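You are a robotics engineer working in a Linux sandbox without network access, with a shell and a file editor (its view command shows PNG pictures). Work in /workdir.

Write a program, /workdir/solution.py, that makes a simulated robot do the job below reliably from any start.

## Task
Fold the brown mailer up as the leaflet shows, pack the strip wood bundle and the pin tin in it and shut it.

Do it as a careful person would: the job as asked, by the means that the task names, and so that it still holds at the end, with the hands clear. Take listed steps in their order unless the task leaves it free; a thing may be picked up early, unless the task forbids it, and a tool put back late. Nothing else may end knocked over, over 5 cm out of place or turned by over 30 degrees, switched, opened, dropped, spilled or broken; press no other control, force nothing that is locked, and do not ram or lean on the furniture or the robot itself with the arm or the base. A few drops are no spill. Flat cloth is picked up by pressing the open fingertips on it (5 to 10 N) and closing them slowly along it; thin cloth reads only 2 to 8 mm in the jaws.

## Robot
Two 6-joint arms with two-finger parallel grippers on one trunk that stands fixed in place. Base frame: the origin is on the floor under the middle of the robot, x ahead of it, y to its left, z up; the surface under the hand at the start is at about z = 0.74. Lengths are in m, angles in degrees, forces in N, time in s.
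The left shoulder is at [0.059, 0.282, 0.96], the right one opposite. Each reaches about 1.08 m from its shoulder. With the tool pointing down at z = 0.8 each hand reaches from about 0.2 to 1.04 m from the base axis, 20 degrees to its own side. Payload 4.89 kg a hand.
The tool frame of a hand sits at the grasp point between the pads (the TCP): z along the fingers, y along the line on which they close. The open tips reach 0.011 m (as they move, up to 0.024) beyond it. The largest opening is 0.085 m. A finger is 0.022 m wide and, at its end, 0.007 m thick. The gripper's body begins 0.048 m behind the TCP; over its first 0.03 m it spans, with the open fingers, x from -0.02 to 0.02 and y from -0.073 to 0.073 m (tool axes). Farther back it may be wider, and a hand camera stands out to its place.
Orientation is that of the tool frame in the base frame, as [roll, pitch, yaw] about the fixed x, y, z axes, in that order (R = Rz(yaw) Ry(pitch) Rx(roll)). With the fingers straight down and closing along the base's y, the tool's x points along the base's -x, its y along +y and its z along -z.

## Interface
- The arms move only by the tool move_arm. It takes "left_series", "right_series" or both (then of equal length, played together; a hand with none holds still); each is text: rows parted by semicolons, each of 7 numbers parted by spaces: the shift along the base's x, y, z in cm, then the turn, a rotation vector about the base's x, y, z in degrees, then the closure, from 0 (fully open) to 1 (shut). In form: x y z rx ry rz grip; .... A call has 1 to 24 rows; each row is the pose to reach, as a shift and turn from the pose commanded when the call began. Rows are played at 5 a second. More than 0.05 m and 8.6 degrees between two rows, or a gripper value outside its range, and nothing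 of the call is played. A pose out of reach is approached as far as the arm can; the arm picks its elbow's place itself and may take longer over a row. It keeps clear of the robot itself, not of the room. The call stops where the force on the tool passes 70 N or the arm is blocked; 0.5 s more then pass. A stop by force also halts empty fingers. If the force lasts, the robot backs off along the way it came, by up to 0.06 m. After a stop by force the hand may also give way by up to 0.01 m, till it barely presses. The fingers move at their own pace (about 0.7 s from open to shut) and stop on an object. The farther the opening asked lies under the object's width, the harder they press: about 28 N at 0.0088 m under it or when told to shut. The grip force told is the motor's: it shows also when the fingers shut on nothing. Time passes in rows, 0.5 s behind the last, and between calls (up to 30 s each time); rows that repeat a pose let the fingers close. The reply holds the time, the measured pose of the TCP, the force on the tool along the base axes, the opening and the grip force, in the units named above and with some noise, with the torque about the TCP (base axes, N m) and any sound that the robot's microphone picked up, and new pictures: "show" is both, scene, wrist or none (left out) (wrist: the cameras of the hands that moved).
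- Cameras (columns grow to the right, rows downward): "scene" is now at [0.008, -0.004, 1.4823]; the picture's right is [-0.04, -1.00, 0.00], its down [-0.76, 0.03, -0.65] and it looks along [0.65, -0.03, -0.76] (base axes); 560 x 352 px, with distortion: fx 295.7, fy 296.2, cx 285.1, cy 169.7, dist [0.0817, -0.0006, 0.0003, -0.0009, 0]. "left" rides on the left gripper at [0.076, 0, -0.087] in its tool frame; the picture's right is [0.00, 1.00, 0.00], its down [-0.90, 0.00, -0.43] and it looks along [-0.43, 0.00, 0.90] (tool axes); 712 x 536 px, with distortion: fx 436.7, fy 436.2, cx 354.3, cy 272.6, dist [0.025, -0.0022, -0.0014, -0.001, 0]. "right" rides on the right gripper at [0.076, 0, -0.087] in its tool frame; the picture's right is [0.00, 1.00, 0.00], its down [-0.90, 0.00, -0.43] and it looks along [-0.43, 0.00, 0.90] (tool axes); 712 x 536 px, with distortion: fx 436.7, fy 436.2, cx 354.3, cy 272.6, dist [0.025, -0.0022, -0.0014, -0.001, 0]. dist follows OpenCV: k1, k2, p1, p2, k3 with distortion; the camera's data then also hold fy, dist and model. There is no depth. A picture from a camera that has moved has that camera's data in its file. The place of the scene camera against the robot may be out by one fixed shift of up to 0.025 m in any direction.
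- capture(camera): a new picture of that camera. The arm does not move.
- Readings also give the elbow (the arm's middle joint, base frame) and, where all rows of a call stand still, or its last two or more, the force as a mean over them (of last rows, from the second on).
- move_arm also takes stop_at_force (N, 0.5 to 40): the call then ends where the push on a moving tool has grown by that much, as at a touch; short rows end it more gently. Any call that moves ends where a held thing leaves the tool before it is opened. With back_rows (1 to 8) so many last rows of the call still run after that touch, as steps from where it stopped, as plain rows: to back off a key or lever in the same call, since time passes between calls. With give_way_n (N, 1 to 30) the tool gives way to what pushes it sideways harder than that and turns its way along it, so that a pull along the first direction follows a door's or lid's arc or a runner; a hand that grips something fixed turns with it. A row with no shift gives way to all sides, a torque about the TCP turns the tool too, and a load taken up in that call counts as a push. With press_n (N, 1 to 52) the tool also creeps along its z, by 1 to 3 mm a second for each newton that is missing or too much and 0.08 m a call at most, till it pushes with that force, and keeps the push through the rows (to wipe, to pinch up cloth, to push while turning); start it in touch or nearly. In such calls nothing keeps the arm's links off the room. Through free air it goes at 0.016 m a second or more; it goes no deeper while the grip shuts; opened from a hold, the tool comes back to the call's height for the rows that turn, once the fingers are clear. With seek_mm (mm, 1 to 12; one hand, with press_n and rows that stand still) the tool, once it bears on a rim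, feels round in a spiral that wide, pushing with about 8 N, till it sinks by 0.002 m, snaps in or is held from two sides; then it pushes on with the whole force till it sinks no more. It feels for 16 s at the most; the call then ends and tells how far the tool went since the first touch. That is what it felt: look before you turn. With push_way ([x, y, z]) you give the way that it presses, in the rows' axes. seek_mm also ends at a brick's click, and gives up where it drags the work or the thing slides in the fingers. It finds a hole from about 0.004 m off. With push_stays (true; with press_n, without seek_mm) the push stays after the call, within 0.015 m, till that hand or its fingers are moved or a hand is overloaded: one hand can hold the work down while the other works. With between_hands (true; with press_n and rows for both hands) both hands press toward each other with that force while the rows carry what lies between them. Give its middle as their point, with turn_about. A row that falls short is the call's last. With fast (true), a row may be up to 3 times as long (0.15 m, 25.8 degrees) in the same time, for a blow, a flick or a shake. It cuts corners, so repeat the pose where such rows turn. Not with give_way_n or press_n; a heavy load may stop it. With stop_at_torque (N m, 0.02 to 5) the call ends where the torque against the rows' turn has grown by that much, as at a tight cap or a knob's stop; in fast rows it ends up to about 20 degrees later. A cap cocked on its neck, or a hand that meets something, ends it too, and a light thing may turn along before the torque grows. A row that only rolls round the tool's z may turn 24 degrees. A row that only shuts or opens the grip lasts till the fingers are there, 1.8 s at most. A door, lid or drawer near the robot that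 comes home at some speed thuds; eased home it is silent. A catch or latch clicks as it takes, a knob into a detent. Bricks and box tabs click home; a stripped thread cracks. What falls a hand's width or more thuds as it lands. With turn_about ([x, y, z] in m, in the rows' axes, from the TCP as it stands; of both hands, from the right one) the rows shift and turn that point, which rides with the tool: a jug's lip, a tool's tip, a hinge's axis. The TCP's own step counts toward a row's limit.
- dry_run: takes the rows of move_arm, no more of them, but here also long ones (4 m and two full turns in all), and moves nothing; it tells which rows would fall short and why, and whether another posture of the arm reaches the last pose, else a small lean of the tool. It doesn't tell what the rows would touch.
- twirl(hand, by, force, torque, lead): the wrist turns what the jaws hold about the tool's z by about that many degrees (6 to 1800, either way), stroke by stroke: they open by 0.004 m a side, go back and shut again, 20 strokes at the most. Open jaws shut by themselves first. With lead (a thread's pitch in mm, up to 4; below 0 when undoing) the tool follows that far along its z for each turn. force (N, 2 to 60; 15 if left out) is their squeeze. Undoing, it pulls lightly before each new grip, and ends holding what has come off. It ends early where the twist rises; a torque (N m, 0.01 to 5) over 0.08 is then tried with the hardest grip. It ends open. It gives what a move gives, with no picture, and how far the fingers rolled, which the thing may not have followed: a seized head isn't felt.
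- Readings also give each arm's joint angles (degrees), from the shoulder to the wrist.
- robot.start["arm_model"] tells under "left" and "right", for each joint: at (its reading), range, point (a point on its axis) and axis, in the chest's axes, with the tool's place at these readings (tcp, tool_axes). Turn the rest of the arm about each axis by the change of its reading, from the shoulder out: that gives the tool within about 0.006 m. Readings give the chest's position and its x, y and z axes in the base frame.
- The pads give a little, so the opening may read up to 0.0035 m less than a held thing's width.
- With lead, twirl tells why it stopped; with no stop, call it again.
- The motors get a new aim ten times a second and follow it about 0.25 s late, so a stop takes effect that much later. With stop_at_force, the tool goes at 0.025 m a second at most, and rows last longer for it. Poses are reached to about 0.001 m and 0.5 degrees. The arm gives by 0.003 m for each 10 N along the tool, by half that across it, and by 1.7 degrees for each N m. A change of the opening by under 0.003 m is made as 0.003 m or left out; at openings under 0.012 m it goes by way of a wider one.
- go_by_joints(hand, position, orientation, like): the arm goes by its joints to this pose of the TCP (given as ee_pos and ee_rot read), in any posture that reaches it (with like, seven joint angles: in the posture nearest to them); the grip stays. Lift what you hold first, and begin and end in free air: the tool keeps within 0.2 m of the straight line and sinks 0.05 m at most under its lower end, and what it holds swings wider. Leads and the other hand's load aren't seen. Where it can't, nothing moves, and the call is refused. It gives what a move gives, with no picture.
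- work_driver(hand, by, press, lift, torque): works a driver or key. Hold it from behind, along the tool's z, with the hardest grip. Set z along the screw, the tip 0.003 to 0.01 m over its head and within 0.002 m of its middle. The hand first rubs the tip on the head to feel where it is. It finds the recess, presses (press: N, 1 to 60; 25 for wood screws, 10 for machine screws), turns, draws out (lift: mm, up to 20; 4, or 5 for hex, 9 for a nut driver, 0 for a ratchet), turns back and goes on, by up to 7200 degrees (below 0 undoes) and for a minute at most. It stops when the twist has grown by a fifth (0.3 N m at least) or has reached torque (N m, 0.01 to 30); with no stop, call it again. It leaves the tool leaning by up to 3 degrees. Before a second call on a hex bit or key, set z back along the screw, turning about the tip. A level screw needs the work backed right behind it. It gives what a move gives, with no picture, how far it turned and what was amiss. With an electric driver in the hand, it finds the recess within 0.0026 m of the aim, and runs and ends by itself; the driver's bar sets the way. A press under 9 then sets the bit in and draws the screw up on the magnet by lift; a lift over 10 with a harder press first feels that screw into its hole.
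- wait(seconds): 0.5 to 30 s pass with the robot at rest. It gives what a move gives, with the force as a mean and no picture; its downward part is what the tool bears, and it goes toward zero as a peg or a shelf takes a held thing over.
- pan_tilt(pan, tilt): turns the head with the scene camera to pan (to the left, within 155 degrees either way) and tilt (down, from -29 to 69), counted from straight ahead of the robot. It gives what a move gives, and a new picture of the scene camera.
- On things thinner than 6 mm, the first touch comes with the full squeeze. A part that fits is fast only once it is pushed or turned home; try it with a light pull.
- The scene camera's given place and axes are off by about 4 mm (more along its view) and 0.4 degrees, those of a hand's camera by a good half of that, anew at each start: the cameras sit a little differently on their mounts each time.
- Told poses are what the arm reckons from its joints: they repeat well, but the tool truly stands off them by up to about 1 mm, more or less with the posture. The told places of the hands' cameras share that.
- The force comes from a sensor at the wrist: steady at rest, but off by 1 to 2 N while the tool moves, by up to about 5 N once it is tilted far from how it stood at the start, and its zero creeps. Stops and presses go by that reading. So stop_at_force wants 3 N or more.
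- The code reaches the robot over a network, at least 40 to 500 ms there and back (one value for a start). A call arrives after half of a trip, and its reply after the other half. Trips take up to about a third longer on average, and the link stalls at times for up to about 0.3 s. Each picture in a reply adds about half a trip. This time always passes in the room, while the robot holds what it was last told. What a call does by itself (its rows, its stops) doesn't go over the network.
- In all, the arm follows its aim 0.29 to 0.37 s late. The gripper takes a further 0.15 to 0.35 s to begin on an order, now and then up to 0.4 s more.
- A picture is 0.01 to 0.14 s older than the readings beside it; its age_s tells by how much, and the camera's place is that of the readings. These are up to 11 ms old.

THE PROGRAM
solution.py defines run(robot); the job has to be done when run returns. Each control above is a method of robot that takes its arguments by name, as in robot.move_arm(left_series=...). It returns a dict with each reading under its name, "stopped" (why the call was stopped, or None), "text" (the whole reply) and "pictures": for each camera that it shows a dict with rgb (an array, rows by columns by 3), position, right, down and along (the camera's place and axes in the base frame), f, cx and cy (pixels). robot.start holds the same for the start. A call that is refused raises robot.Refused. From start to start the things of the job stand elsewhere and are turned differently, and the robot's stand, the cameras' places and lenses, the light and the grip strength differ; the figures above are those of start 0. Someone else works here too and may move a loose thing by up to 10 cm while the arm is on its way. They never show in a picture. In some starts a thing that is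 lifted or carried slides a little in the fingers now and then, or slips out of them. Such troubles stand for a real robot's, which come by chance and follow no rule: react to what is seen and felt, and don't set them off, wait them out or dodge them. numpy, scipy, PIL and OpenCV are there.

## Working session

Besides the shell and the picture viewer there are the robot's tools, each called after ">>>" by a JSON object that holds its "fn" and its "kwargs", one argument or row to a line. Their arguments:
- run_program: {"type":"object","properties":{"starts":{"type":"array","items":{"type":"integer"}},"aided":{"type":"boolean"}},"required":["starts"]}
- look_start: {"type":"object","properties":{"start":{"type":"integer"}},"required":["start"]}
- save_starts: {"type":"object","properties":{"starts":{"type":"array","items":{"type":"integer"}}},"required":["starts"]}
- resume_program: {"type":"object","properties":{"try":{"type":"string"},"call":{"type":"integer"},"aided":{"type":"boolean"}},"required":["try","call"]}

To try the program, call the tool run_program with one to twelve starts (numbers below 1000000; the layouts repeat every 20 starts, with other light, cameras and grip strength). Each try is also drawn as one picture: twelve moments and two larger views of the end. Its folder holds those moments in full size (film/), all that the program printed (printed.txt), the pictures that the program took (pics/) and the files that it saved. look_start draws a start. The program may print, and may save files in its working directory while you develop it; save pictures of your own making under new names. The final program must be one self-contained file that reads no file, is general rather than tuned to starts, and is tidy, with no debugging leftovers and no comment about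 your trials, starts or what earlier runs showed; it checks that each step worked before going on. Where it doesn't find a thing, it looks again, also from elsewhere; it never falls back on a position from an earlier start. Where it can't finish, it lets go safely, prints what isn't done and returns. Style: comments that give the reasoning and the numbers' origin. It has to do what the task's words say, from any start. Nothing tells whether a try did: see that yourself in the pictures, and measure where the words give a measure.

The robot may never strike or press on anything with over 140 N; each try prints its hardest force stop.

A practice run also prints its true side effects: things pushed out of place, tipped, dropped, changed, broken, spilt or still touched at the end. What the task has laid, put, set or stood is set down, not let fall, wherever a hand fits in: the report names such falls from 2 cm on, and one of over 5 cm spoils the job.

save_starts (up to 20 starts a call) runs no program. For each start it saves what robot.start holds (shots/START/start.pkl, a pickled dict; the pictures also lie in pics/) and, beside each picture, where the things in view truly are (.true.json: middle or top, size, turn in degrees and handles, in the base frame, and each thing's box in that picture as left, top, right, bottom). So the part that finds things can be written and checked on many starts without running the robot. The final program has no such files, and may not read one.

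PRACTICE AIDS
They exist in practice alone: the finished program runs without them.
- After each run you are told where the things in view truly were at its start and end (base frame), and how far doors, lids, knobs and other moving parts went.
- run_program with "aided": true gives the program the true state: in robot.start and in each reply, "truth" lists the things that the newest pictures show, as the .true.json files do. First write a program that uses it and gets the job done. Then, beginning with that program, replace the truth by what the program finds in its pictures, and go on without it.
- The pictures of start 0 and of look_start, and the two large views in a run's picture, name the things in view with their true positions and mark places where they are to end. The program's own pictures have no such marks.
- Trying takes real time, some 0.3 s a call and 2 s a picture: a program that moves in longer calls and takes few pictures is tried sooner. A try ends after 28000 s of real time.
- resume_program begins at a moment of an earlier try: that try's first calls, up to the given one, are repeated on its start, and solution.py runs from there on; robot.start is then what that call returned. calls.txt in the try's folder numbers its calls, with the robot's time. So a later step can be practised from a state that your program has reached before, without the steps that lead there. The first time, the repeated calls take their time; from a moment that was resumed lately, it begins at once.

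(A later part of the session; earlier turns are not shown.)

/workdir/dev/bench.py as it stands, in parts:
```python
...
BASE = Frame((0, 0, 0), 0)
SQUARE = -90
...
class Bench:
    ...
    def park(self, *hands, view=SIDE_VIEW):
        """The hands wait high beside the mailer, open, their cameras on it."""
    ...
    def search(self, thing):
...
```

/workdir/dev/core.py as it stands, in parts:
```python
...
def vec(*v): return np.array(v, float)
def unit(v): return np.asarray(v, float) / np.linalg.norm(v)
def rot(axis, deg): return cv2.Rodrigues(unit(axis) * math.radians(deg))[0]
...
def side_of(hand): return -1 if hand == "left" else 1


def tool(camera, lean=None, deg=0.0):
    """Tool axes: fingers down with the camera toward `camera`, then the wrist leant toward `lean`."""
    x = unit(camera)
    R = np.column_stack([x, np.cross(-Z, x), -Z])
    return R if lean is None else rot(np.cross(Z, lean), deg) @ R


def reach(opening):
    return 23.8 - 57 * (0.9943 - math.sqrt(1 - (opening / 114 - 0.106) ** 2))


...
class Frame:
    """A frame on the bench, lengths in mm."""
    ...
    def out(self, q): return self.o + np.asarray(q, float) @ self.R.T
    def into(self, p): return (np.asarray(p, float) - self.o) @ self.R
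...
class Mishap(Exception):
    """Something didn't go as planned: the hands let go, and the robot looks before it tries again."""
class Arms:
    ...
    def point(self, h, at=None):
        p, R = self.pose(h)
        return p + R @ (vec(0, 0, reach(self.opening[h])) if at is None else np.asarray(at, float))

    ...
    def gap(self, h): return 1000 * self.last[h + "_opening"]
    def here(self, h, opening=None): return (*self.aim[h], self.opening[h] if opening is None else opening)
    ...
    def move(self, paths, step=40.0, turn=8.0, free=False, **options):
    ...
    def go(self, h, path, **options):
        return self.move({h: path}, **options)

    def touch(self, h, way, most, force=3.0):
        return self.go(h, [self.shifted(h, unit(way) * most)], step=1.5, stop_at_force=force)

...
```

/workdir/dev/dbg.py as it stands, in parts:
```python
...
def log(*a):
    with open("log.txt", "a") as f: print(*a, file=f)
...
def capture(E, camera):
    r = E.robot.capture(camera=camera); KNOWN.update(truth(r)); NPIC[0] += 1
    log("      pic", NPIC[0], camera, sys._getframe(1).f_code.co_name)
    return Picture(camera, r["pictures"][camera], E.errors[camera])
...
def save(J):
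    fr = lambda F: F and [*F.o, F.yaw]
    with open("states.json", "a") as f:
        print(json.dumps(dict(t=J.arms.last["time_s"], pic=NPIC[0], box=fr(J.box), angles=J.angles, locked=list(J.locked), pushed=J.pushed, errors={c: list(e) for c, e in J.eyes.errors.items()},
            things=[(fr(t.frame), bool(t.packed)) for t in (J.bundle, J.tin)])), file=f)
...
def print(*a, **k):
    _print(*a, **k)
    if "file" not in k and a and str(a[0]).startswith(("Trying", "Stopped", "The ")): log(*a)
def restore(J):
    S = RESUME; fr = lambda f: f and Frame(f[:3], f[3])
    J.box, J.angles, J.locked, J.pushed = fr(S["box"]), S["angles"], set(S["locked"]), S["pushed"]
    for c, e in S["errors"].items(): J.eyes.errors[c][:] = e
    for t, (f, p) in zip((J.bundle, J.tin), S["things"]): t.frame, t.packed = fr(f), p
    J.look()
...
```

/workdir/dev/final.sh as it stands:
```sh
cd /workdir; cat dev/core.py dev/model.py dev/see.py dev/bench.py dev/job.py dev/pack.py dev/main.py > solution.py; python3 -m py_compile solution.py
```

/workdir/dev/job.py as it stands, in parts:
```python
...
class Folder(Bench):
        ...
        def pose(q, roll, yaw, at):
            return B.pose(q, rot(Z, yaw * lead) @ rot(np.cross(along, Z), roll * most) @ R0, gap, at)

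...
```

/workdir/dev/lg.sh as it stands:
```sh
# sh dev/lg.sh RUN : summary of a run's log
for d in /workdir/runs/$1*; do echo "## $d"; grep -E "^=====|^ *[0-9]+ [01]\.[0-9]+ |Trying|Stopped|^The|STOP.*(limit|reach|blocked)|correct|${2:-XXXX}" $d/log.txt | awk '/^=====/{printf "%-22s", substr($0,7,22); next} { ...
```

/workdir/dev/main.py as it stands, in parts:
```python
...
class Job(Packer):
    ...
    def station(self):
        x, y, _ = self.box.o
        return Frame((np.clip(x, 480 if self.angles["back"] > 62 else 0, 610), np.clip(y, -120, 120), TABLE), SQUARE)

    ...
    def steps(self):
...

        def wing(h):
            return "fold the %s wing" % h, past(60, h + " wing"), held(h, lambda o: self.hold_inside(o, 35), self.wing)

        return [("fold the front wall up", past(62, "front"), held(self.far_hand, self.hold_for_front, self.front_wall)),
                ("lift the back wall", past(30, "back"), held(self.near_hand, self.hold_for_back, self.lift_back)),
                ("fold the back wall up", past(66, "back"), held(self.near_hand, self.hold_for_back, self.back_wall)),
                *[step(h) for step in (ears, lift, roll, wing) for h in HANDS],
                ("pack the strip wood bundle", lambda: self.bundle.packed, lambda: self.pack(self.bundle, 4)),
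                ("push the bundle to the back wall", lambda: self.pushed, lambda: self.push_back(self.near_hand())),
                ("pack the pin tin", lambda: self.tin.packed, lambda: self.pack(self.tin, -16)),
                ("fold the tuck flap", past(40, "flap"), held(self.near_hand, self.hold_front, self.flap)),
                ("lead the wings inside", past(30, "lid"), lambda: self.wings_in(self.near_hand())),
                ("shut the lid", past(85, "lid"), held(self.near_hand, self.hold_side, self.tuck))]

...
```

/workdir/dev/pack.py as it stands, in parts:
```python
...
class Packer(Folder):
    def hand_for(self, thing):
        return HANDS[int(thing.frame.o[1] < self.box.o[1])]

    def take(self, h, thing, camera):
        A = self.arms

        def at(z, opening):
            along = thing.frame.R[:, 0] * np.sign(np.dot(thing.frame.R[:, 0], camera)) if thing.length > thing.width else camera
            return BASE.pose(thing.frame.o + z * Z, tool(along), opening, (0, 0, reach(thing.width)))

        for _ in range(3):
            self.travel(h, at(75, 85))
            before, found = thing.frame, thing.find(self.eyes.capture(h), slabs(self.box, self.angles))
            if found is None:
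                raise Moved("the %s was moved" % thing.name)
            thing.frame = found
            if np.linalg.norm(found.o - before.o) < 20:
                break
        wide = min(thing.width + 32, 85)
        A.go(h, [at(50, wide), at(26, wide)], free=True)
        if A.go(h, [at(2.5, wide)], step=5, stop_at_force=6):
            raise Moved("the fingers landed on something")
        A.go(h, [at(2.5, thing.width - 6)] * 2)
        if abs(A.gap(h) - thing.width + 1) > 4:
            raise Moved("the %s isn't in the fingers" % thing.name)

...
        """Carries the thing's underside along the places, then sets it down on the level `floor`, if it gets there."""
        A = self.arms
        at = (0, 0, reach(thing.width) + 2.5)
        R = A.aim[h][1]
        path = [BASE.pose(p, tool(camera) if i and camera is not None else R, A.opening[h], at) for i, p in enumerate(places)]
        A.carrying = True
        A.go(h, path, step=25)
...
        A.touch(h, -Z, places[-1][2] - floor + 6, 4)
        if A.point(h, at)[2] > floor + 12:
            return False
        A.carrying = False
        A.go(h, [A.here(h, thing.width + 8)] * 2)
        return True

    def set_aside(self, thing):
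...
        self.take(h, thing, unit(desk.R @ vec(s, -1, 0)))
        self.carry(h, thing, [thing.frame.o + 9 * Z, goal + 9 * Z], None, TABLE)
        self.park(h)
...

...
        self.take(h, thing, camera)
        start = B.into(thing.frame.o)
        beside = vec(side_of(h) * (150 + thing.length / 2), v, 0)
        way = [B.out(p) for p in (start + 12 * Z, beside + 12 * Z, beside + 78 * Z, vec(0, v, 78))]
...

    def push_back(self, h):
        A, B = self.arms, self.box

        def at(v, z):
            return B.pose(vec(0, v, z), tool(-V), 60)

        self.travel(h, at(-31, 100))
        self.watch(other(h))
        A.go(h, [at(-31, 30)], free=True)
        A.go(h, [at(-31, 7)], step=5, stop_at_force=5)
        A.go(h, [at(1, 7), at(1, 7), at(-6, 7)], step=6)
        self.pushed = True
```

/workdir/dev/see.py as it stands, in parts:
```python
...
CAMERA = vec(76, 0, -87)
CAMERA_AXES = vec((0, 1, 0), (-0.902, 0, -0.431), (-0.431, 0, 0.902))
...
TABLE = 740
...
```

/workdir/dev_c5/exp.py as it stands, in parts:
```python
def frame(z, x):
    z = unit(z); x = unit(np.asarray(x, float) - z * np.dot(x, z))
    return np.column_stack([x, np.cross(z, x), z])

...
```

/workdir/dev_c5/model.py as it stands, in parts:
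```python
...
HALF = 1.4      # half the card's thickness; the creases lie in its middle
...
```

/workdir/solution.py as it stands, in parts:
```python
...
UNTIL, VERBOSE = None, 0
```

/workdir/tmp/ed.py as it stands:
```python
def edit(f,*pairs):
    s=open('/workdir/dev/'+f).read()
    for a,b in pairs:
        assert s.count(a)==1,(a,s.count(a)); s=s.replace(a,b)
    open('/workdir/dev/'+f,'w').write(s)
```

View /workdir/runs/043_start18/film.png

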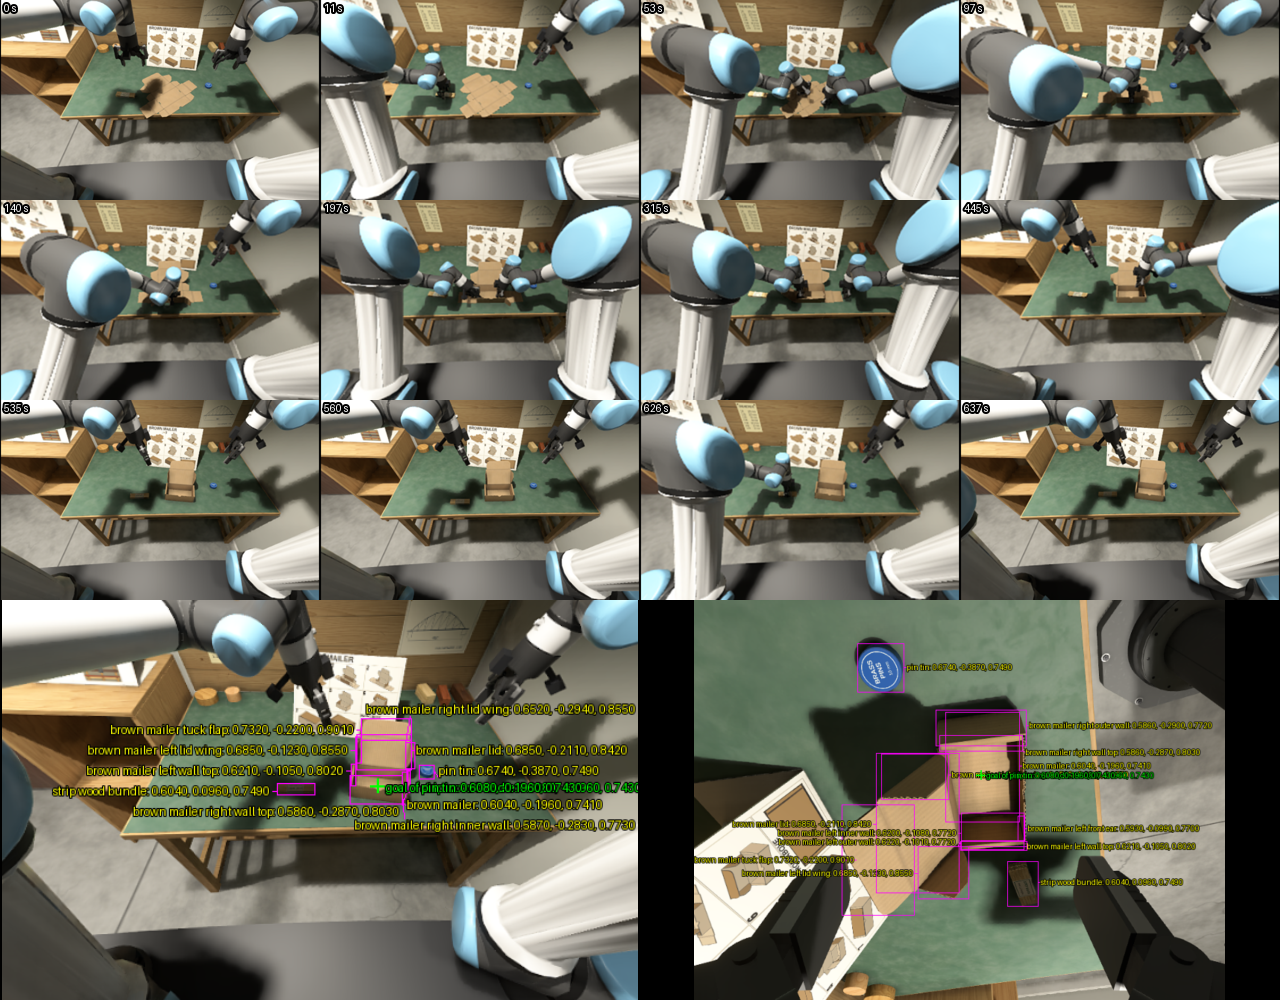

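```bash
cd /workdir; awk '/===== pack/{n++} n>=1' runs/043_start14/log.txt | grep -v "pic \|park\|square" | sed -E 's/ [A-Za-z]+=-?[0-9]+//g; s/W[0-9?]+\/.*LF[^ ]*//' | cut -c1-110 | head -70; sed -n 1,30p dev/chk.py | cut -c1-200
```

```text
===== pack the strip wood bundle
  508 take:943 l -358.3 68.2 86.3 F 1 -0 0 g84.8 
  511 take:951 l -363.8 71.0 30.6 F 1 -1 1 g68.0 
  512 take:952 T l -363.9 70.6 8.1 F 1 -0 1 g68.0 
  515 take:954 l -363.9 70.6 1.5 F 1 -0 2 g36.4 
  520 carry:965 l 0.2 4.2 79.2 F 0 -1 -0 g36.4 
  521 carry:968 T l 0.2 4.0 78.6 F 1 -0 0 g36.4 |
  525 carry:965 l -215.5 4.4 14.4 F 1 -0 -0 g36.4 
  526 carry:968 T l -215.5 4.3 14.0 F 1 -0 0 g36.4 |
Trying to pack the strip wood bundle: the strip wood bundle didn't go in
  527 let_go:1089 T l -215.5 4.3 14.0 F 1 -0 0 g36.4 |
  529 let_go:1090 l -215.4 4.3 16.2 F 1 -0 0 g48.5 
  530 let_go:1092 l -215.2 4.1 66.5 F 1 -0 -0 g48.8 
 536 0.96 492,-100,-96  (6 fits, 2s)
     true 492,-100,-96  str [-281.  -39.    9.] pin [298.  21.   9.]
      strip woo [-280.  -39.] 188 err [-0. -1.]
      pin tin [297.  19.] 96 err [-2.  1.]
 550 0.97 492,-100,-90  
     true 492,-100,-90  str [-284.   -9.    9.] pin [298.  -9.   9.]
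===== pack the strip wood bundle
  553 take:943 l -282.7 -9.8 86.8 F 0 -0 1 g85.2 
  554 take:951 l -283.3 -8.5 31.9 F 1 -1 0 g68.3 
  556 take:952 T l -283.1 -8.3 8.7 F 1 -0 0 g68.3 
  559 take:954 l -283.1 -8.4 2.1 F 1 -0 0 g36.4 
  561 carry:965 l -214.9 3.9 75.4 F 0 0 -0 g30.4 |
  STOP carry stopped in row 7 (left hand): the held thing left the tool; the commanded pose is now
Trying to pack the strip wood bundle: stopped in row 7 (left hand): the held thing left the tool; the commande
  563 let_go:1092 l -215.0 3.7 125.0 F 1 -0 0 g30.4 
 565 0.95 492,-100,-90  
     true 492,-100,-90  str [-218.    5.    9.] pin [298. -10.   9.]
      strip woo [-216.    6.] 177 err [ 1. -2.]
      pin tin [297. -12.] 90 err [-2.  1.]
===== pack the strip wood bundle
  568 take:943 l -215.5 5.8 87.1 F 0 0 1 g85.2 
  571 take:951 l -217.1 6.1 32.1 F 1 -0 0 g68.0 
  572 take:952 T l -217.5 6.2 8.4 F 0 -0 0 g68.0 
  575 take:954 l -217.5 6.1 1.7 F 0 -0 0 g36.4 
  578 carry:965 l -0.3 3.5 79.5 F 0 -0 -0 g36.4 
  581 carry:968 T l -0.3 3.8 66.1 F 1 0 0 g36.4 |
  585 carry:965 l -215.1 4.2 13.6 F 0 -1 0 g36.4 
  588 carry:968 T l -215.1 4.2 1.5 F 0 -0 1 g36.4 |
  589 carry:972 l -215.1 4.2 3.1 F 0 -0 0 g44.4 
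Trying to pack the strip wood bundle: the strip wood bundle didn't go in
  591 let_go:1092 l -215.3 4.0 53.1 F 1 0 -0 g44.4 
 596 0.98 495,-173,-100  (6 fits, 2s)
     true 495,-173,-100  str [-284.  -50.    9.] pin [224.  28.   9.]
      strip woo [-282.  -49.] 191 err [ 0. -3.]
      pin tin [224.  25.] 100 err [-2.  1.]
 611 0.95 495,-120,-90  
     true 495,-120,-90  str [-236.    2.    9.] pin [278. -12.   9.]
===== pack the strip wood bundle
  614 take:943 l -233.4 2.1 86.4 F 0 -0 0 g84.8 
  616 take:951 l -235.5 2.7 32.2 F 1 0 0 g68.0 
  618 take:952 T l -235.4 2.8 8.7 F 0 0 0 g68.0 
  620 take:954 l -235.4 2.7 2.0 F 1 -0 0 g36.4 
  624 carry:965 l -0.0 3.8 80.0 F 0 -1 -0 g36.4 
  627 carry:968 T l -0.0 4.1 66.8 F 1 -1 1 g36.4 |
  630 carry:965 l -215.4 4.2 62.6 F 1 -0 1 g29.6 |
  STOP carry stopped in row 11 (left hand): the held thing left the tool; the commanded pose is no
Trying to pack the strip wood bundle: stopped in row 11 (left hand): the held thing left the tool; the command
  632 let_go:1092 l -215.5 4.1 112.8 F 1 -0 0 g29.9 
 636 0.96 498,-190,-100  (6 fits, 2s)
     true 498,-190,-100  str [-240.  -41.    9.] pin [208.  20.   9.]
      strip woo [-240.  -41.] 195 err [ 0. -1.]
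      pin tin [207.  18.] 100 err [-2.  1.]
Stopped: four tries weren't enough to pack the strip wood bundle. Not done: pack the strip wood bundle, push t
# offline clearance + kinematics
import pickle, json, sys
exec(open('/workdir/dev/core.py').read()); exec(open('/workdir/dev/model.py').read())
def grip_boxes(o):
    zt=reach(o); g=o/2; Bx=[]
    def box(n,x,y,z): Bx.append((n,np.eye(3),vec(np.mean(x),np.mean(y),np.mean(z)),vec(np.ptp(x),np.ptp(y),np.ptp(z))/2))
    for s in (-1,1):
        box('tip',(-11,11),(s*g,s*(g+6.5)),(zt-5,zt)); box('fing',(-11,11),(s*g,s*(g+12.5)),(zt-39,zt-5))
        a=vec(0,s*(g+12.5),zt-39); b=vec(0,s*(62+11*o/85),-65); d=unit(b-a); n=np.cross(X,d); n*=-np.sign(n[1]*s)
        Bx.append(('link',np.column_stack([X,n,d]),(a+b)/2+7*n,vec(16,7,np.linalg.norm(b-a)/2)))
    box('knuckle',(-16,16),(-62-8*o/85,62+8*o/85),(-85,-65)); box('palm',(-20,20),(-37,37),(-100,-48)); box('base',(-35,35),(-35,35),(-260,-100))
    box('box',(-56,-34),(-22,22),(-122,-82)); box('cam',(63,98),(-18,18),(-116,-83)); box('brk',(30,70),(-15,15),(-125,-105))
    return Bx
def sdf(P,pose):
    p,R,o=pose; Q=(P-p)@R; out={}
    for n,S,c,h in grip_boxes(o):
        d=np.abs((Q-c)@S)-h; v=np.linalg.norm(np.maximum(d,0),axis=1)+np.minimum(d.max(1),0)
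        out[n]=np.minimum(out.get(n,1e9),v)
    return out
def grip_pts(pose):
    p,R,o=pose; P=[]
    for n,S,c,h in grip_boxes(o):
        g=np.stack(np.meshgrid(*[np.linspace(-x,x,max(2,int(x/3))) for x in h]),-1).reshape(-1,3); P.append(g@S.T+c)
    return np.concatenate(P)@R.T+p
FLAT={}
for n,(_,_,_,ol) in PANELS.items():
    ol=np.array(ol,np.float32); lo,hi=ol.min(0),ol.max(0)
    g=[(a,b) for a in np.arange(lo[0],hi[0],3) for b in np.arange(lo[1],hi[1],3) if cv2.pointPolygonTest(ol,(float(a),float(b)),False)>=0]
    for a,b in zip(ol,np.roll(ol,-1,0)): g+=list(np.linspace(a,b,int(np.linalg.norm(b-a)/1.5)+2))
    FLAT[n]=np.c_[np.array(g),np.full(len(g),HALF)]
```

```bash
cd /workdir; python3 - <<'E'
import re,glob,os
from PIL import Image
import numpy as np
def pics(run,tag):
    fs=[f for f in sorted(glob.glob(f'runs/{run}/pics/*.png')) if not os.path.basename(f).startswith('000')]
    return [fs[int(l.split()[1])-1] for l in open(f'runs/{run}/log.txt') if l.strip().startswith('pic') and tag in l]
fs=pics('043_start14','take')[:2]+pics('043_start18','take')[:4]
print(fs)
W=Image.new('RGB',(3*475,2*357))
for i,f in enumerate(fs): W.paste(Image.open(f).resize((475,357)),(i%3*475,i//3*357))
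W.save('tmp/a.png')
E
```

```text
['runs/043_start14/pics/013_left.png', 'runs/043_start14/pics/272_left.png', 'runs/043_start18/pics/013_left.png', 'runs/043_start18/pics/028_right.png', 'runs/043_start18/pics/284_left.png', 'runs/043_start18/pics/312_left.png']
```

View /workdir/tmp/a.png

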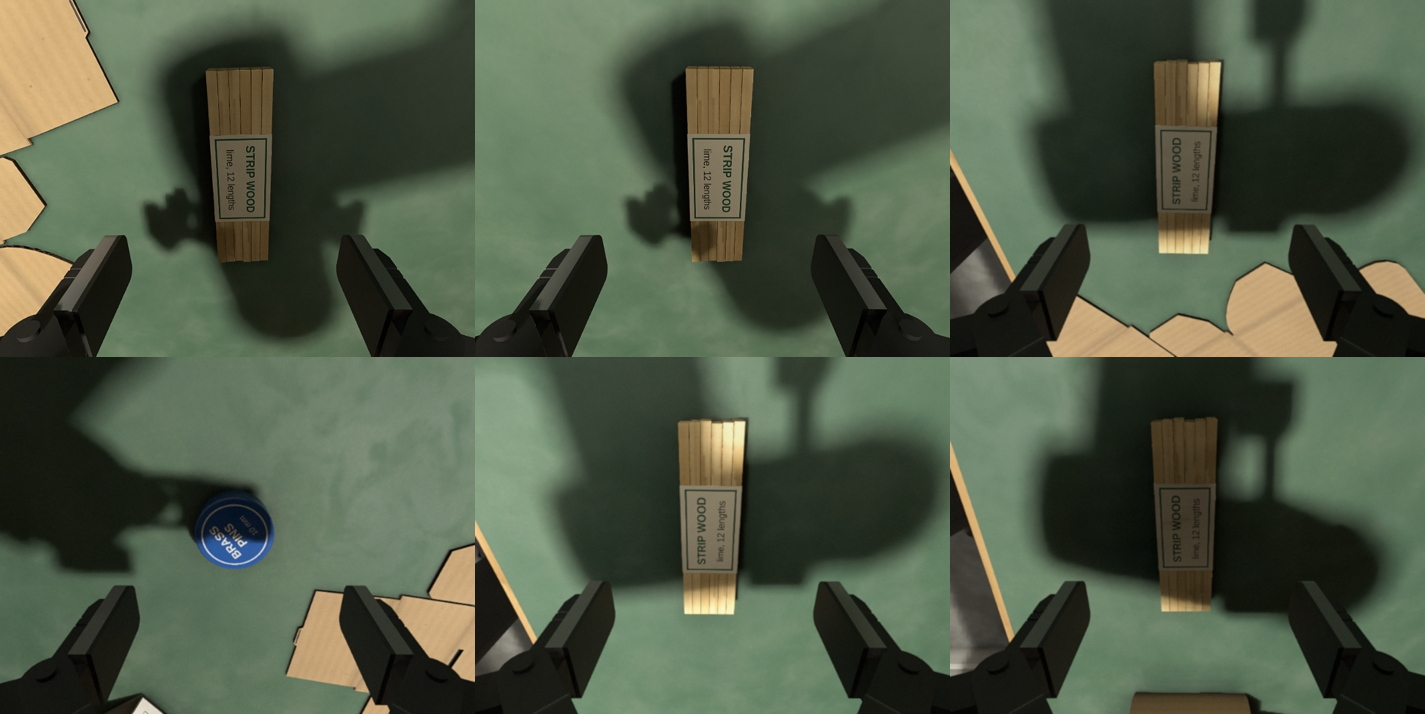

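```bash
cd /workdir
python3 - <<'E'
exec(open('tmp/ed.py').read())
s=open('dev/pack.py').read()
i=s.index('    def carry('); j=s.index('    def push_back')
s=s[:i]+'''    def carry(self, h, thing, places, camera, floor):
        """Carries the thing's underside along the places and sets it down on the level `floor`."""
        A = self.arms
        at = (0, 0, reach(thing.width) + 2.5)
        path = [BASE.pose(p, tool(camera) if i and camera is not None else A.aim[h][1], A.opening[h], at) for i, p in enumerate(places)]
        A.carrying = True
        A.go(h, path, step=35)
        A.touch(h, -Z, A.point(h, at)[2] - floor + 1.5, 10)
        if A.gap(h) < thing.width - 4.5:
            raise Mishap("the %s slipped" % thing.name)
        A.carrying = False
        A.go(h, [A.here(h, thing.width + 7)] * 2)

    def set_aside(self, thing):
        h = self.hand_for(thing)
        s, desk = side_of(h), Frame(self.station().o, SQUARE)
        goal = desk.out((s * (300 + thing.length / 2), np.clip(desk.into(thing.frame.o)[1], 0, 120), 0))
        self.take(h, thing, unit(desk.R @ vec(s, -1, 0)))
        self.carry(h, thing, [thing.frame.o + 12 * Z, goal + 12 * Z], None, TABLE)
        self.park(h)
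        self.search(thing)

    def pack(self, thing, v):
        h, B = self.hand_for(thing), self.box
        camera = B.R @ (side_of(h) * U if thing.length > thing.width else -V)
        self.take(h, thing, camera)
        beside = vec(side_of(h) * (120 + thing.length / 2), -28, 0)
        way = [B.into(thing.frame.o) + 14 * Z, beside + 14 * Z, beside + 88 * Z, beside + 88 * Z, 88 * Z, 88 * Z, 40 * Z, vec(0, v, 26)]
        self.carry(h, thing, B.out(way), camera, TABLE + 2 * HALF)
        thing.packed = True

'''+s[j:]
s=s.replace("at(2.5, thing.width - 6)","at(2.5, thing.width - 10)")
open('dev/pack.py','w').write(s)
edit('main.py',("self.pack(self.bundle, 4)","self.pack(self.bundle, 0)"),("self.pack(self.tin, -16)","self.pack(self.tin, -17)"))
edit('dbg.py',("S = RESUME;","S = min(RESUME, key=lambda s: abs(s['t'] - J.robot.start['time_s']));"))
E
cat > dev/mk.sh <<'E'
# sh dev/mk.sh [RUN TIME]...   env: UNTIL="step name" VERBOSE=0/1 EXTRA=file
cd /workdir; cat dev/core.py dev/model.py dev/see.py dev/bench.py dev/job.py dev/pack.py dev/main.py dev/dbg.py > solution.py
python3 - "$@" >> solution.py <<'P'
import sys, json, os, glob
print("UNTIL, VERBOSE = %r, %s" % (os.environ.get("UNTIL"), os.environ.get("VERBOSE", 0)))
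print("RESUME = []")
for name, t in zip(sys.argv[1::2], sys.argv[2::2]):
    run = glob.glob("runs/%s*" % name)[0]
    S = [s for s in map(json.loads, open(run + "/states.json")) if s["t"] <= float(t) + 0.6][-1]
    print("RESUME.append(%r)" % S)
    calls = [l.split() for l in open(run + "/calls.txt")]
    c = [c for c in calls if c[0].isdigit() and abs(float(c[1]) - S["t"]) < 0.11]
    print(run, "resume at call", c, file=sys.stderr)
P
[ -n "$EXTRA" ] && cat $EXTRA >> solution.py
python3 -m py_compile solution.py
E
sh dev/lg.sh 043_start18 | sed -n 2,26p; sh dev/mk.sh 043_start14 504 043_start18 500
```

```text
   5 0.74 582,-62,-55 W0/0 E0/0/0/0 L0/0/0 R0/0/0 G0/0 LF0/0 
set the strip wood bun  23 0.93 582,-61,-55 W0/0 E0/0/0/0 L0/0/0 R0/0/0 G0/0 LF0/0 
set the pin tin aside   40 0.93 582,-61,-55 W0/0 E0/0/0/0 L0/0/0 R0/0/0 G0/0 LF0/0 
fold the front wall up   correct [-1.3 -0.9 -0. ]
  85 0.94 584,-62,-54 W90/0 E-41/0/-41/0 L0/0/0 R0/0/0 G0/0 LF0/0 
set the mailer square  100 0.96 584,-61,-90 W89/0 E-40/0/-39/-1 L0/0/0 R0/0/0 G0/0 LF0/0 
lift the back wall       correct [ 0.6 -0.2 -0. ]
 143 0.92 584,-62,-90 W89/43 E-40/0/-39/-1 L0/0/0 R0/0/0 G0/0 LF1/0 
fold the back wall up  179 0.94 584,-62,-90 W89/81 E-40/-39/-39/-39 L1/0/0 R0/0/0 G0/0 LF-35/0 
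fold the left ears in  218 0.92 585,-62,-90 W82/80 E83/83/-40/-39 L1/0/0 R0/0/0 G0/0 LF-35/0 
fold the right ears in 257 0.91 585,-62,-90 W79/70 E83/83/83/85 L1/0/0 R0/0/0 G0/0 LF-34/0 
lift the left side wal   correct [-0.  -0.6  0. ]
 298 0.89 585,-63,-90 W79/70 E82/82/83/86 L43/9/-9 R0/0/0 G0/0 LF-34/0 
lift the right side wa   correct [-0.  -0.1 -0. ]
 338 0.89 586,-63,-91 W79/70 E81/80/83/88 L43/9/-9 R40/3/-1 G0/1 LF-33/0 
lock the left side wal 393 0.93 586,-64,-91 W90/90 E91/90/81/87 L87/90/90 R28/3/-1 G0/1 LF-34/0 
lock the right side wa 440 0.96 586,-64,-91 W90/90 E90/90/88/90 L90/90/90 R90/90/90 G0/1 LF-35/0 
fold the left wing     470 0.94 588,-65,-92 W90/90 E90/90/90/90 L90/90/90 R90/90/90 G85/1 LF-41/1 
fold the right wing    499 0.96 591,-63,-89 W90/90 E90/90/90/90 L90/90/90 R90/90/90 G82/85 LF-41/1 
pack the strip wood buTrying to pack the strip wood bundle: the strip wood bundle didn't go in
 533 0.98 596,-127,-98 W90/90 E90/90/90/90 L90/90/90 R90/90/90 G84/84 LF-38/1 (6 fits, 2s)
set the mailer square  548 0.98 597,-120,-90 W90/90 E90/90/90/90 L90/90/90 R90/90/90 G83/83 LF-38/1 
pack the strip wood buTrying to pack the strip wood bundle: the fingers landed on something
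 559 0.97 597,-120,-90 W90/90 E90/90/90/90 L90/90/90 R90/90/90 G84/84 LF-38/2 
pack the strip wood buTrying to pack the strip wood bundle: the strip wood bundle didn't go in
runs/043_start14 resume at call [['226', '504.0', 's', 'move_arm'], ['227', '504.1', 's', 'capture']]
runs/043_start18 resume at call [['238', '499.4', 's', 'move_arm'], ['239', '499.4', 's', 'capture']]
```

>>> {"fn": "resume_program", "kwargs": {
  "try": "043_start14",
  "call": 226,
  "aided": true
}}

```text
start 14: the program ran to its end; ended at 542 s after 37 calls; force stops 0; side effects: none; picture: runs/044_start14/film.png
truly, at the start (base frame, m): brown mailer middle [0.428, -0.046, 0.741], turned -94.0 degrees; strip wood bundle middle [0.559, 0.225, 0.749], turned -21.0 degrees; brown mailer inside top [0.432, -0.046, 0.743], turned -94.0 degrees; pin tin middle [0.482, -0.398, 0.749], turned -116.0 degrees; brown mailer left back ear middle [0.516, 0.064, 0.741], turned to 0.0 degrees (shut 90.0, open 0.0); brown mailer left lid wing middle [0.597, 0.05, 0.741], turned to 0.0 degrees (shut 90.0, open 0.0); brown mailer left wall top middle [0.439, 0.114, 0.741], turned to -0.0 degrees (shut 90.0, open 0.0); brown mailer left inner wall middle [0.441, 0.147, 0.741], turned to -0.0 degrees (shut 90.0, open 0.0); brown mailer left outer wall middle [0.436, 0.081, 0.741], turned to -0.0 degrees (shut 90.0, open 0.0); brown mailer back wall middle [0.51, -0.051, 0.741], turned to -0.0 degrees (shut 90.0, open 0.0); brown mailer lid middle [0.59, -0.057, 0.741], turned to -0.0 degrees (shut 90.0, open 0.0); brown mailer left front ear middle [0.355, 0.075, 0.741], turned to -0.0 degrees (shut 90.0, open 0.0); brown mailer tuck flap middle [0.666, -0.062, 0.741],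 turned to -0.0 degrees (shut 90.0, open 0.0); brown mailer right inner wall middle [0.414, -0.239, 0.741], turned to -0.0 degrees (shut 90.0, open 0.0); brown mailer right lid wing middle [0.582, -0.163, 0.741], turned to 0.0 degrees (shut 90.0, open 0.0); brown mailer right back ear middle [0.5, -0.166, 0.741], turned to 0.0 degrees (shut 90.0, open 0.0)
truly, at the end (base frame, m): brown mailer middle [0.487, -0.047, 0.741], turned -88.0 degrees; strip wood bundle middle [0.546, 0.318, 0.749], turned -21.0 degrees; brown mailer inside top [0.491, -0.046, 0.743], turned -88.0 degrees; pin tin middle [0.482, -0.398, 0.749], turned -116.0 degrees; brown mailer left lid wing middle [0.552, 0.044, 0.854], turned to 81.0 degrees (shut 90.0, open 0.0); brown mailer right lid wing middle [0.558, -0.131, 0.855], turned to 82.6 degrees (shut 90.0, open 0.0); brown mailer left wall top middle [0.483, 0.046, 0.803], turned to 83.9 degrees (shut 90.0, open 0.0); brown mailer right wall top middle [0.49, -0.139, 0.802], turned to 94.7 degrees (shut 90.0, open 0.0); brown mailer tuck flap middle [0.623, -0.042, 0.897], turned to -0.0 degrees (shut 90.0, open 0.0); brown mailer left outer wall middle [0.483, 0.049, 0.772], turned to 89.6 degrees (shut 90.0, open 0.0); brown mailer left inner wall middle [0.484, 0.042, 0.774], turned to 95.4 degrees (shut 90.0, open 0.0); brown mailer right outer wall middle [0.49, -0.142, 0.772], turned to 89.6 degrees (shut 90.0, open 0.0); brown mailer right front ear middle [0.461, -0.14, 0.77], turned to 89.5 degrees (shut 90.0, open 0.0); brown mailer right inner wall middle [0.49, -0.135, 0.772], turned to 84.6 degrees (shut 90.0, open 0.0); brown mailer lid middle [0.572, -0.044, 0.84], turned to -41.5 degrees (shut 90.0, open 0.0); brown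 mailer left back ear middle [0.512, 0.047, 0.771], turned to 89.4 degrees (shut 90.0, open 0.0)
truly, parts that move: brown mailer left back ear turns from 90 (shut) to 0 (open) degrees: 0 at the start, -78.9 to 165.6 on the way, 89.4 at the end; brown mailer left lid wing turns from 90 (shut) to 0 (open) degrees: 0 at the start, 0 to 159.8 on the way, 81 at the end; brown mailer left wall top turns from 90 (shut) to 0 (open) degrees: -0 at the start, -0 to 84 on the way, 83.9 at the end; brown mailer left inner wall turns from 90 (shut) to 0 (open) degrees: -0 at the start, -0 to 110.8 on the way, 95.4 at the end; brown mailer left outer wall turns from 90 (shut) to 0 (open) degrees: -0 at the start, -0 to 90.4 on the way, 89.6 at the end; brown mailer back wall turns from 90 (shut) to 0 (open) degrees: -0 at the start, -0 to 161.5 on the way, 89.7 at the end; brown mailer lid turns from 90 (shut) to 0 (open) degrees: -0 at the start, -78.6 to 14.5 on the way, -41.5 at the end; brown mailer left front ear turns from 90 (shut) to 0 (open) degrees: -0 at the start, -78.3 to 158.4 on the way, 89.5 at the end
Trying to pack the strip wood bundle: the strip wood bundle was moved
Trying to pack the strip wood bundle: the strip wood bundle was moved
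Trying to pack the strip wood bundle: the strip wood bundle was moved
Trying to pack the strip wood bundle: the strip wood bundle was moved
Stopped: four tries weren't enough to pack the strip wood bundle. Not done: pack the strip wood bundle, push the bundle to the back wall, pack the pin tin, fold the tuck flap, lead the wings inside, shut the lid.
```

>>> {"fn": "resume_program", "kwargs": {
  "try": "043_start18",
  "call": 238,
  "aided": true
}}

```text
start 18: the program ran to its end; ended at 534 s after 21 calls; force stops 0; side effects: none; picture: runs/045_start18/film.png
truly, at the start (base frame, m): brown mailer middle [0.58, -0.063, 0.741], turned -55.0 degrees; strip wood bundle middle [0.602, 0.25, 0.749], turned 82.0 degrees; brown mailer inside top [0.584, -0.061, 0.743], turned -55.0 degrees; pin tin middle [0.677, -0.352, 0.749], turned -96.0 degrees; brown mailer left back ear middle [0.58, 0.078, 0.741], turned to 0.0 degrees (shut 90.0, open 0.0); brown mailer left inner wall middle [0.469, 0.095, 0.741], turned to -0.0 degrees (shut 90.0, open 0.0); brown mailer left wall top middle [0.488, 0.068, 0.741], turned to -0.0 degrees (shut 90.0, open 0.0); brown mailer right front ear middle [0.581, -0.203, 0.741], turned to -0.0 degrees (shut 90.0, open 0.0); brown mailer left outer wall middle [0.507, 0.041, 0.741], turned to -0.0 degrees (shut 90.0, open 0.0); brown mailer left lid wing middle [0.652, 0.118, 0.741], turned to 0.0 degrees (shut 90.0, open 0.0); brown mailer right wall top middle [0.673, -0.194, 0.741], turned to -0.0 degrees (shut 90.0, open 0.0); brown mailer right inner wall middle [0.692, -0.221, 0.741], turned to -0.0 degrees (shut 90.0, open 0.0); brown mailer left front ear middle [0.448, -0.015, 0.741], turned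 to -0.0 degrees (shut 90.0, open 0.0); brown mailer right outer wall middle [0.653, -0.166, 0.741], turned to -0.0 degrees (shut 90.0, open 0.0); brown mailer back wall middle [0.647, -0.016, 0.741], turned to -0.0 degrees (shut 90.0, open 0.0); brown mailer front wall middle [0.513, -0.11, 0.741], turned to 0.0 degrees (shut 90.0, open 0.0)
truly, at the end (base frame, m): brown mailer middle [0.788, 0.033, 0.741], turned -84.0 degrees; strip wood bundle middle [0.792, 0.033, 0.752], turned 96.0 degrees; brown mailer inside top [0.792, 0.033, 0.743], turned -84.0 degrees; pin tin middle [0.674, -0.387, 0.749], turned -96.0 degrees; brown mailer tuck flap middle [0.955, 0.05, 0.881], turned to 1.4 degrees (shut 90.0, open 0.0); brown mailer right lid wing middle [0.892, -0.044, 0.848], turned to 82.3 degrees (shut 90.0, open 0.0); brown mailer lid middle [0.897, 0.044, 0.831], turned to -31.9 degrees (shut 90.0, open 0.0); brown mailer left lid wing middle [0.874, 0.13, 0.848], turned to 81.6 degrees (shut 90.0, open 0.0); brown mailer right wall top middle [0.798, -0.061, 0.805], turned to 49.6 degrees (shut 90.0, open 0.0); brown mailer left wall top middle [0.779, 0.126, 0.805], turned to 49.5 degrees (shut 90.0, open 0.0); leaflet middle [0.989, -0.103, 0.873], turned -101.0 degrees; brown mailer back wall middle [0.849, 0.039, 0.771], turned to 71.6 degrees (shut 90.0, open 0.0); brown mailer right back ear middle [0.837, -0.056, 0.776], turned to 89.1 degrees (shut 90.0, open 0.0); brown mailer right inner wall middle [0.797, -0.046, 0.78], turned to 107.1 degrees (shut 90.0, open 0.0); brown mailer left inner wall middle [0.78, 0.112, 0.78], turned to 107.4 degrees (shut 90.0, open 0.0); brown mailer right outer wall middle [0.799, -0.063, 0.772], turned to 89.1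 degrees (shut 90.0, open 0.0)
truly, parts that move: brown mailer left back ear turns from 90 (shut) to 0 (open) degrees: 0 at the start, -78 to 164.3 on the way, 90.1 at the end; brown mailer left inner wall turns from 90 (shut) to 0 (open) degrees: -0 at the start, -0 to 110.6 on the way, 107.4 at the end; brown mailer left wall top turns from 90 (shut) to 0 (open) degrees: -0 at the start, -0 to 99.2 on the way, 49.5 at the end; brown mailer right front ear turns from 90 (shut) to 0 (open) degrees: -0 at the start, -77.6 to 163 on the way, 89.4 at the end; brown mailer left outer wall turns from 90 (shut) to 0 (open) degrees: -0 at the start, -0 to 90.4 on the way, 89.7 at the end; brown mailer left lid wing turns from 90 (shut) to 0 (open) degrees: 0 at the start, 0 to 162.5 on the way, 81.6 at the end; brown mailer right wall top turns from 90 (shut) to 0 (open) degrees: -0 at the start, -0 to 98.8 on the way, 49.6 at the end; brown mailer right inner wall turns from 90 (shut) to 0 (open) degrees: -0 at the start, -0 to 107.1 on the way, 107.1 at the end
  STOP park out of reach
  TXT left hand out of reach, approached as far as the arm can: row 10 (row 10: joint 3 at its end (1 is at the shoulder); short by 0.011 m and 0.0 degrees)
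 528 0.27 946,-185,-102 W90/90 E90/90/90/90 L90/90/90 R90/90/90 G81/83 LF-41/1 (5 fits, 1s)
Trying to pack the strip wood bundle: out of reach
  STOP park out of reach
  TXT left hand out of reach, approached as far as the arm can: row 2 (row 2: joint 3 at its end (1 is at the shoulder); short by 0.024 m and 0.0 degrees)
The left hand couldn't draw back: out of reach
  STOP park out of reach
  TXT left hand out of reach, approached as far as the arm can: row 2 (row 2: joint 3 at its end (1 is at the shoulder); short by 0.023 m and 0.0 degrees)
  STOP park out of reach
  TXT left hand out of reach, approached as far as the arm can: row 2 (row 2: joint 3 at its end (1 is at the shoulder); short by 0.023 m and 0.0 degrees)
The left hand couldn't draw back: out of reach
Stopped: out of reach. Not done: pack the strip wood bundle, push the bundle to the back wall, pack the pin tin, fold the tuck flap, lead the wings inside, shut the lid.
```

```bash
cd /workdir; cat > dev/tl.sh <<'E'
# sh dev/tl.sh RUN [from-pattern] : log without noise
awk "/${2:-.}/{n=1} n" /workdir/runs/$1*/log.txt | grep -v "^ *pic \| park:" | sed -E 's/ (LBE|LFE|RBE|RFE|LO|RO|LT|RT|LI|RI)=-?[0-9]+//g; s/ W[0-9?]+\/[0-9?]+ E[^ ]* L[^ ]* R[^ ]*//' | cut -c1-120
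E
sh dev/tl.sh 045 | head -20; sh dev/tl.sh 044 | head -16; ls runs/044*/pics | head -20 | tr '\n' ' '
```

```text
 500 0.96 592,-63,-89 G81/83 LF-41/1 
     true 591,-63,-88 G82/83 LF-41/0 str [-366.   22.    9.] pin [326.  74.   9.]
      strip woo [-365.   24.] 171 err [ 3. -1.]
      pin tin [325.  74.] 89 err [-1.  1.]
===== pack the strip wood bundle
  504 take:943 l -364.5 23.8 86.6 F 0 -0 1 g85.1  LW=82 RW=83
  506 take:951 l -365.7 22.2 32.1 F -0 -0 1 g68.4  F=91 LW=82 lid=-41 RW=83
  507 take:952 T l -365.5 22.1 8.4 F -0 0 1 g68.4  F=91 LW=82 lid=-41 RW=83
  509 take:954 l -365.5 22.0 1.4 F -0 1 1 g36.3  F=91 LW=82 lid=-41 RW=83
  514 carry:964 l 0.4 -0.0 27.4 F -1 -0 1 g36.3  B=89 F=91 LW=82 lid=-41 RW=83
  518 carry:965 T l -0.0 0.5 5.6 F 1 -1 7 g36.3  B=87 F=88 LW=82 lid=-40 RW=83
  520 carry:969 l -0.0 0.3 6.9 F 0 -0 0 g42.0  B=85 F=85 LW=82 lid=-40 RW=83
  STOP park out of reach
  TXT left hand out of reach, approached as far as the arm can: row 10 (row 10: joint 3 at its end (1 is at the shoulder
 528 0.27 946,-185,-102 G81/83 LF-41/1 (5 fits, 1s)
     true 564,129,-71 G82/83 LF-40/0 str [-233. -439.  324.] pin [ 253. -226.    9.]
Trying to pack the strip wood bundle: out of reach
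  STOP park out of reach
  TXT left hand out of reach, approached as far as the arm can: row 2 (row 2: joint 3 at its end (1 is at the shoulder);
The left hand couldn't draw back: out of reach
 505 0.96 487,-47,-88 G80/81 LF-41/1 
     true 487,-47,-88 G81/83 LF-41/0 str [-363.   71.    9.] pin [351. -15.   9.]
      strip woo [-359.   67.] 247 err [-3. -4.]
      pin tin [350. -18.] 88 err [-3.  1.]
===== pack the strip wood bundle
  510 take:943 l -358.8 66.6 87.0 F 1 -0 0 g85.2  LW=81 RW=83
Trying to pack the strip wood bundle: the strip wood bundle was moved
  512 let_go:1085 l -359.0 66.6 137.1 F 1 -0 0 g85.2  F=91 LW=81 lid=-42 RW=83
 514 0.97 487,-47,-88 G80/81 LF-41/1 
     true 487,-47,-88 G81/83 LF-41/0 str [-363.   71.    9.] pin [351. -15.   9.]
      strip woo [-359.   67.] 247 err [-3. -4.]
      pin tin [350. -18.] 88 err [-3.  1.]
===== pack the strip wood bundle
  518 take:943 l -359.7 67.4 86.8 F 1 -0 0 g85.2  LW=81 RW=83
Trying to pack the strip wood bundle: the strip wood bundle was moved
  521 let_go:1085 l -359.7 67.7 136.9 F 1 -1 -1 g85.2  F=91 LW=81 lid=-42 RW=83
272_left.json 272_left.png 273_right.json 273_right.png 274_scene.json 274_scene.png 275_scene.json 275_scene.png 277_left.json 277_left.png 280_left.json 280_left.png 281_right.json 281_right.png 282_scene.json 282_scene.png 283_scene.json 283_scene.png 285_left.json 285_left.png 
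```

View /workdir/runs/045_start18/film.png

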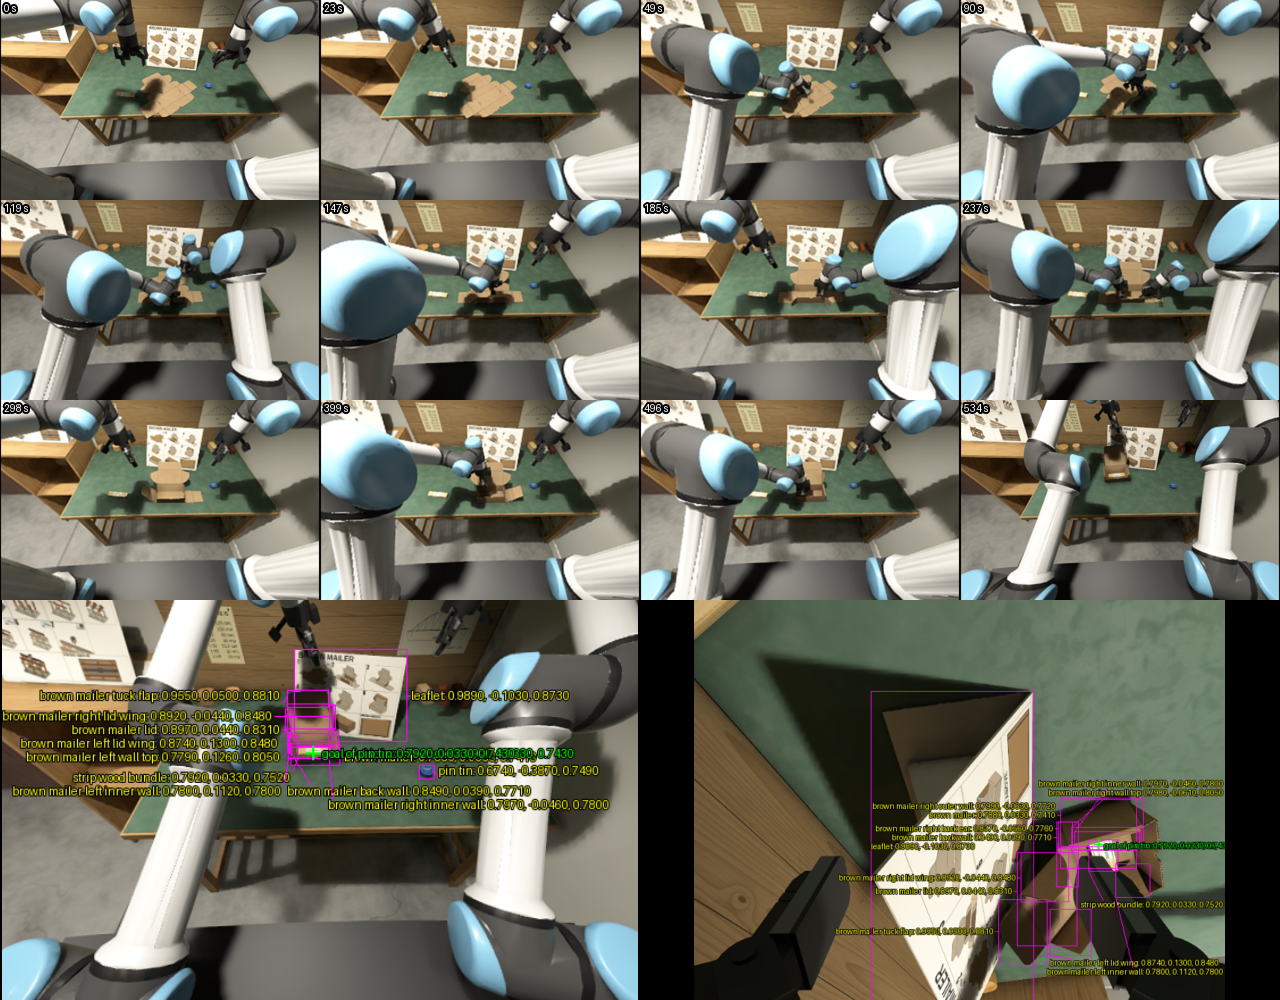

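```bash
cd /workdir; cat > tmp/x1.py <<'E'
def run(robot):
    J = Job(robot); A = J.arms; J.box = Frame((600, 0, 740), -90)
    R = tool(Y)
    S = rot(X, 55) @ tool(-Y)
    tip = vec(560, 60, 1000)
    look = S @ CAMERA_AXES[2]
    cam = tip + 45 * Z - 230 * look
    A.move({"left": [(tip - R @ vec(0, 0, 21), R, 36)], "right": [(cam - S @ CAMERA, S, 85)]}, free=True)
    out = []
    for g in (0, 20, 36, 42, 50, 60):
        A.go("left", [A.here("left", g)] * 3)
        J.eyes.capture("right"); p, R = A.pose("left"); out.append((A.gap("left"), p.tolist(), R.tolist()))
    json.dump(out, open("poses.json", "w"))
E
EXTRA=tmp/x1.py sh dev/mk.sh; python3 - <<'E'
exec(open('/workdir/dev/off.py').read())
S = rot(X, 55) @ tool(-Y); print(S @ CAMERA_AXES[2], S[:,2])
E
```

```text
[ 0.          0.98608659 -0.16431141] [ 0.          0.81915204 -0.57357644]
```

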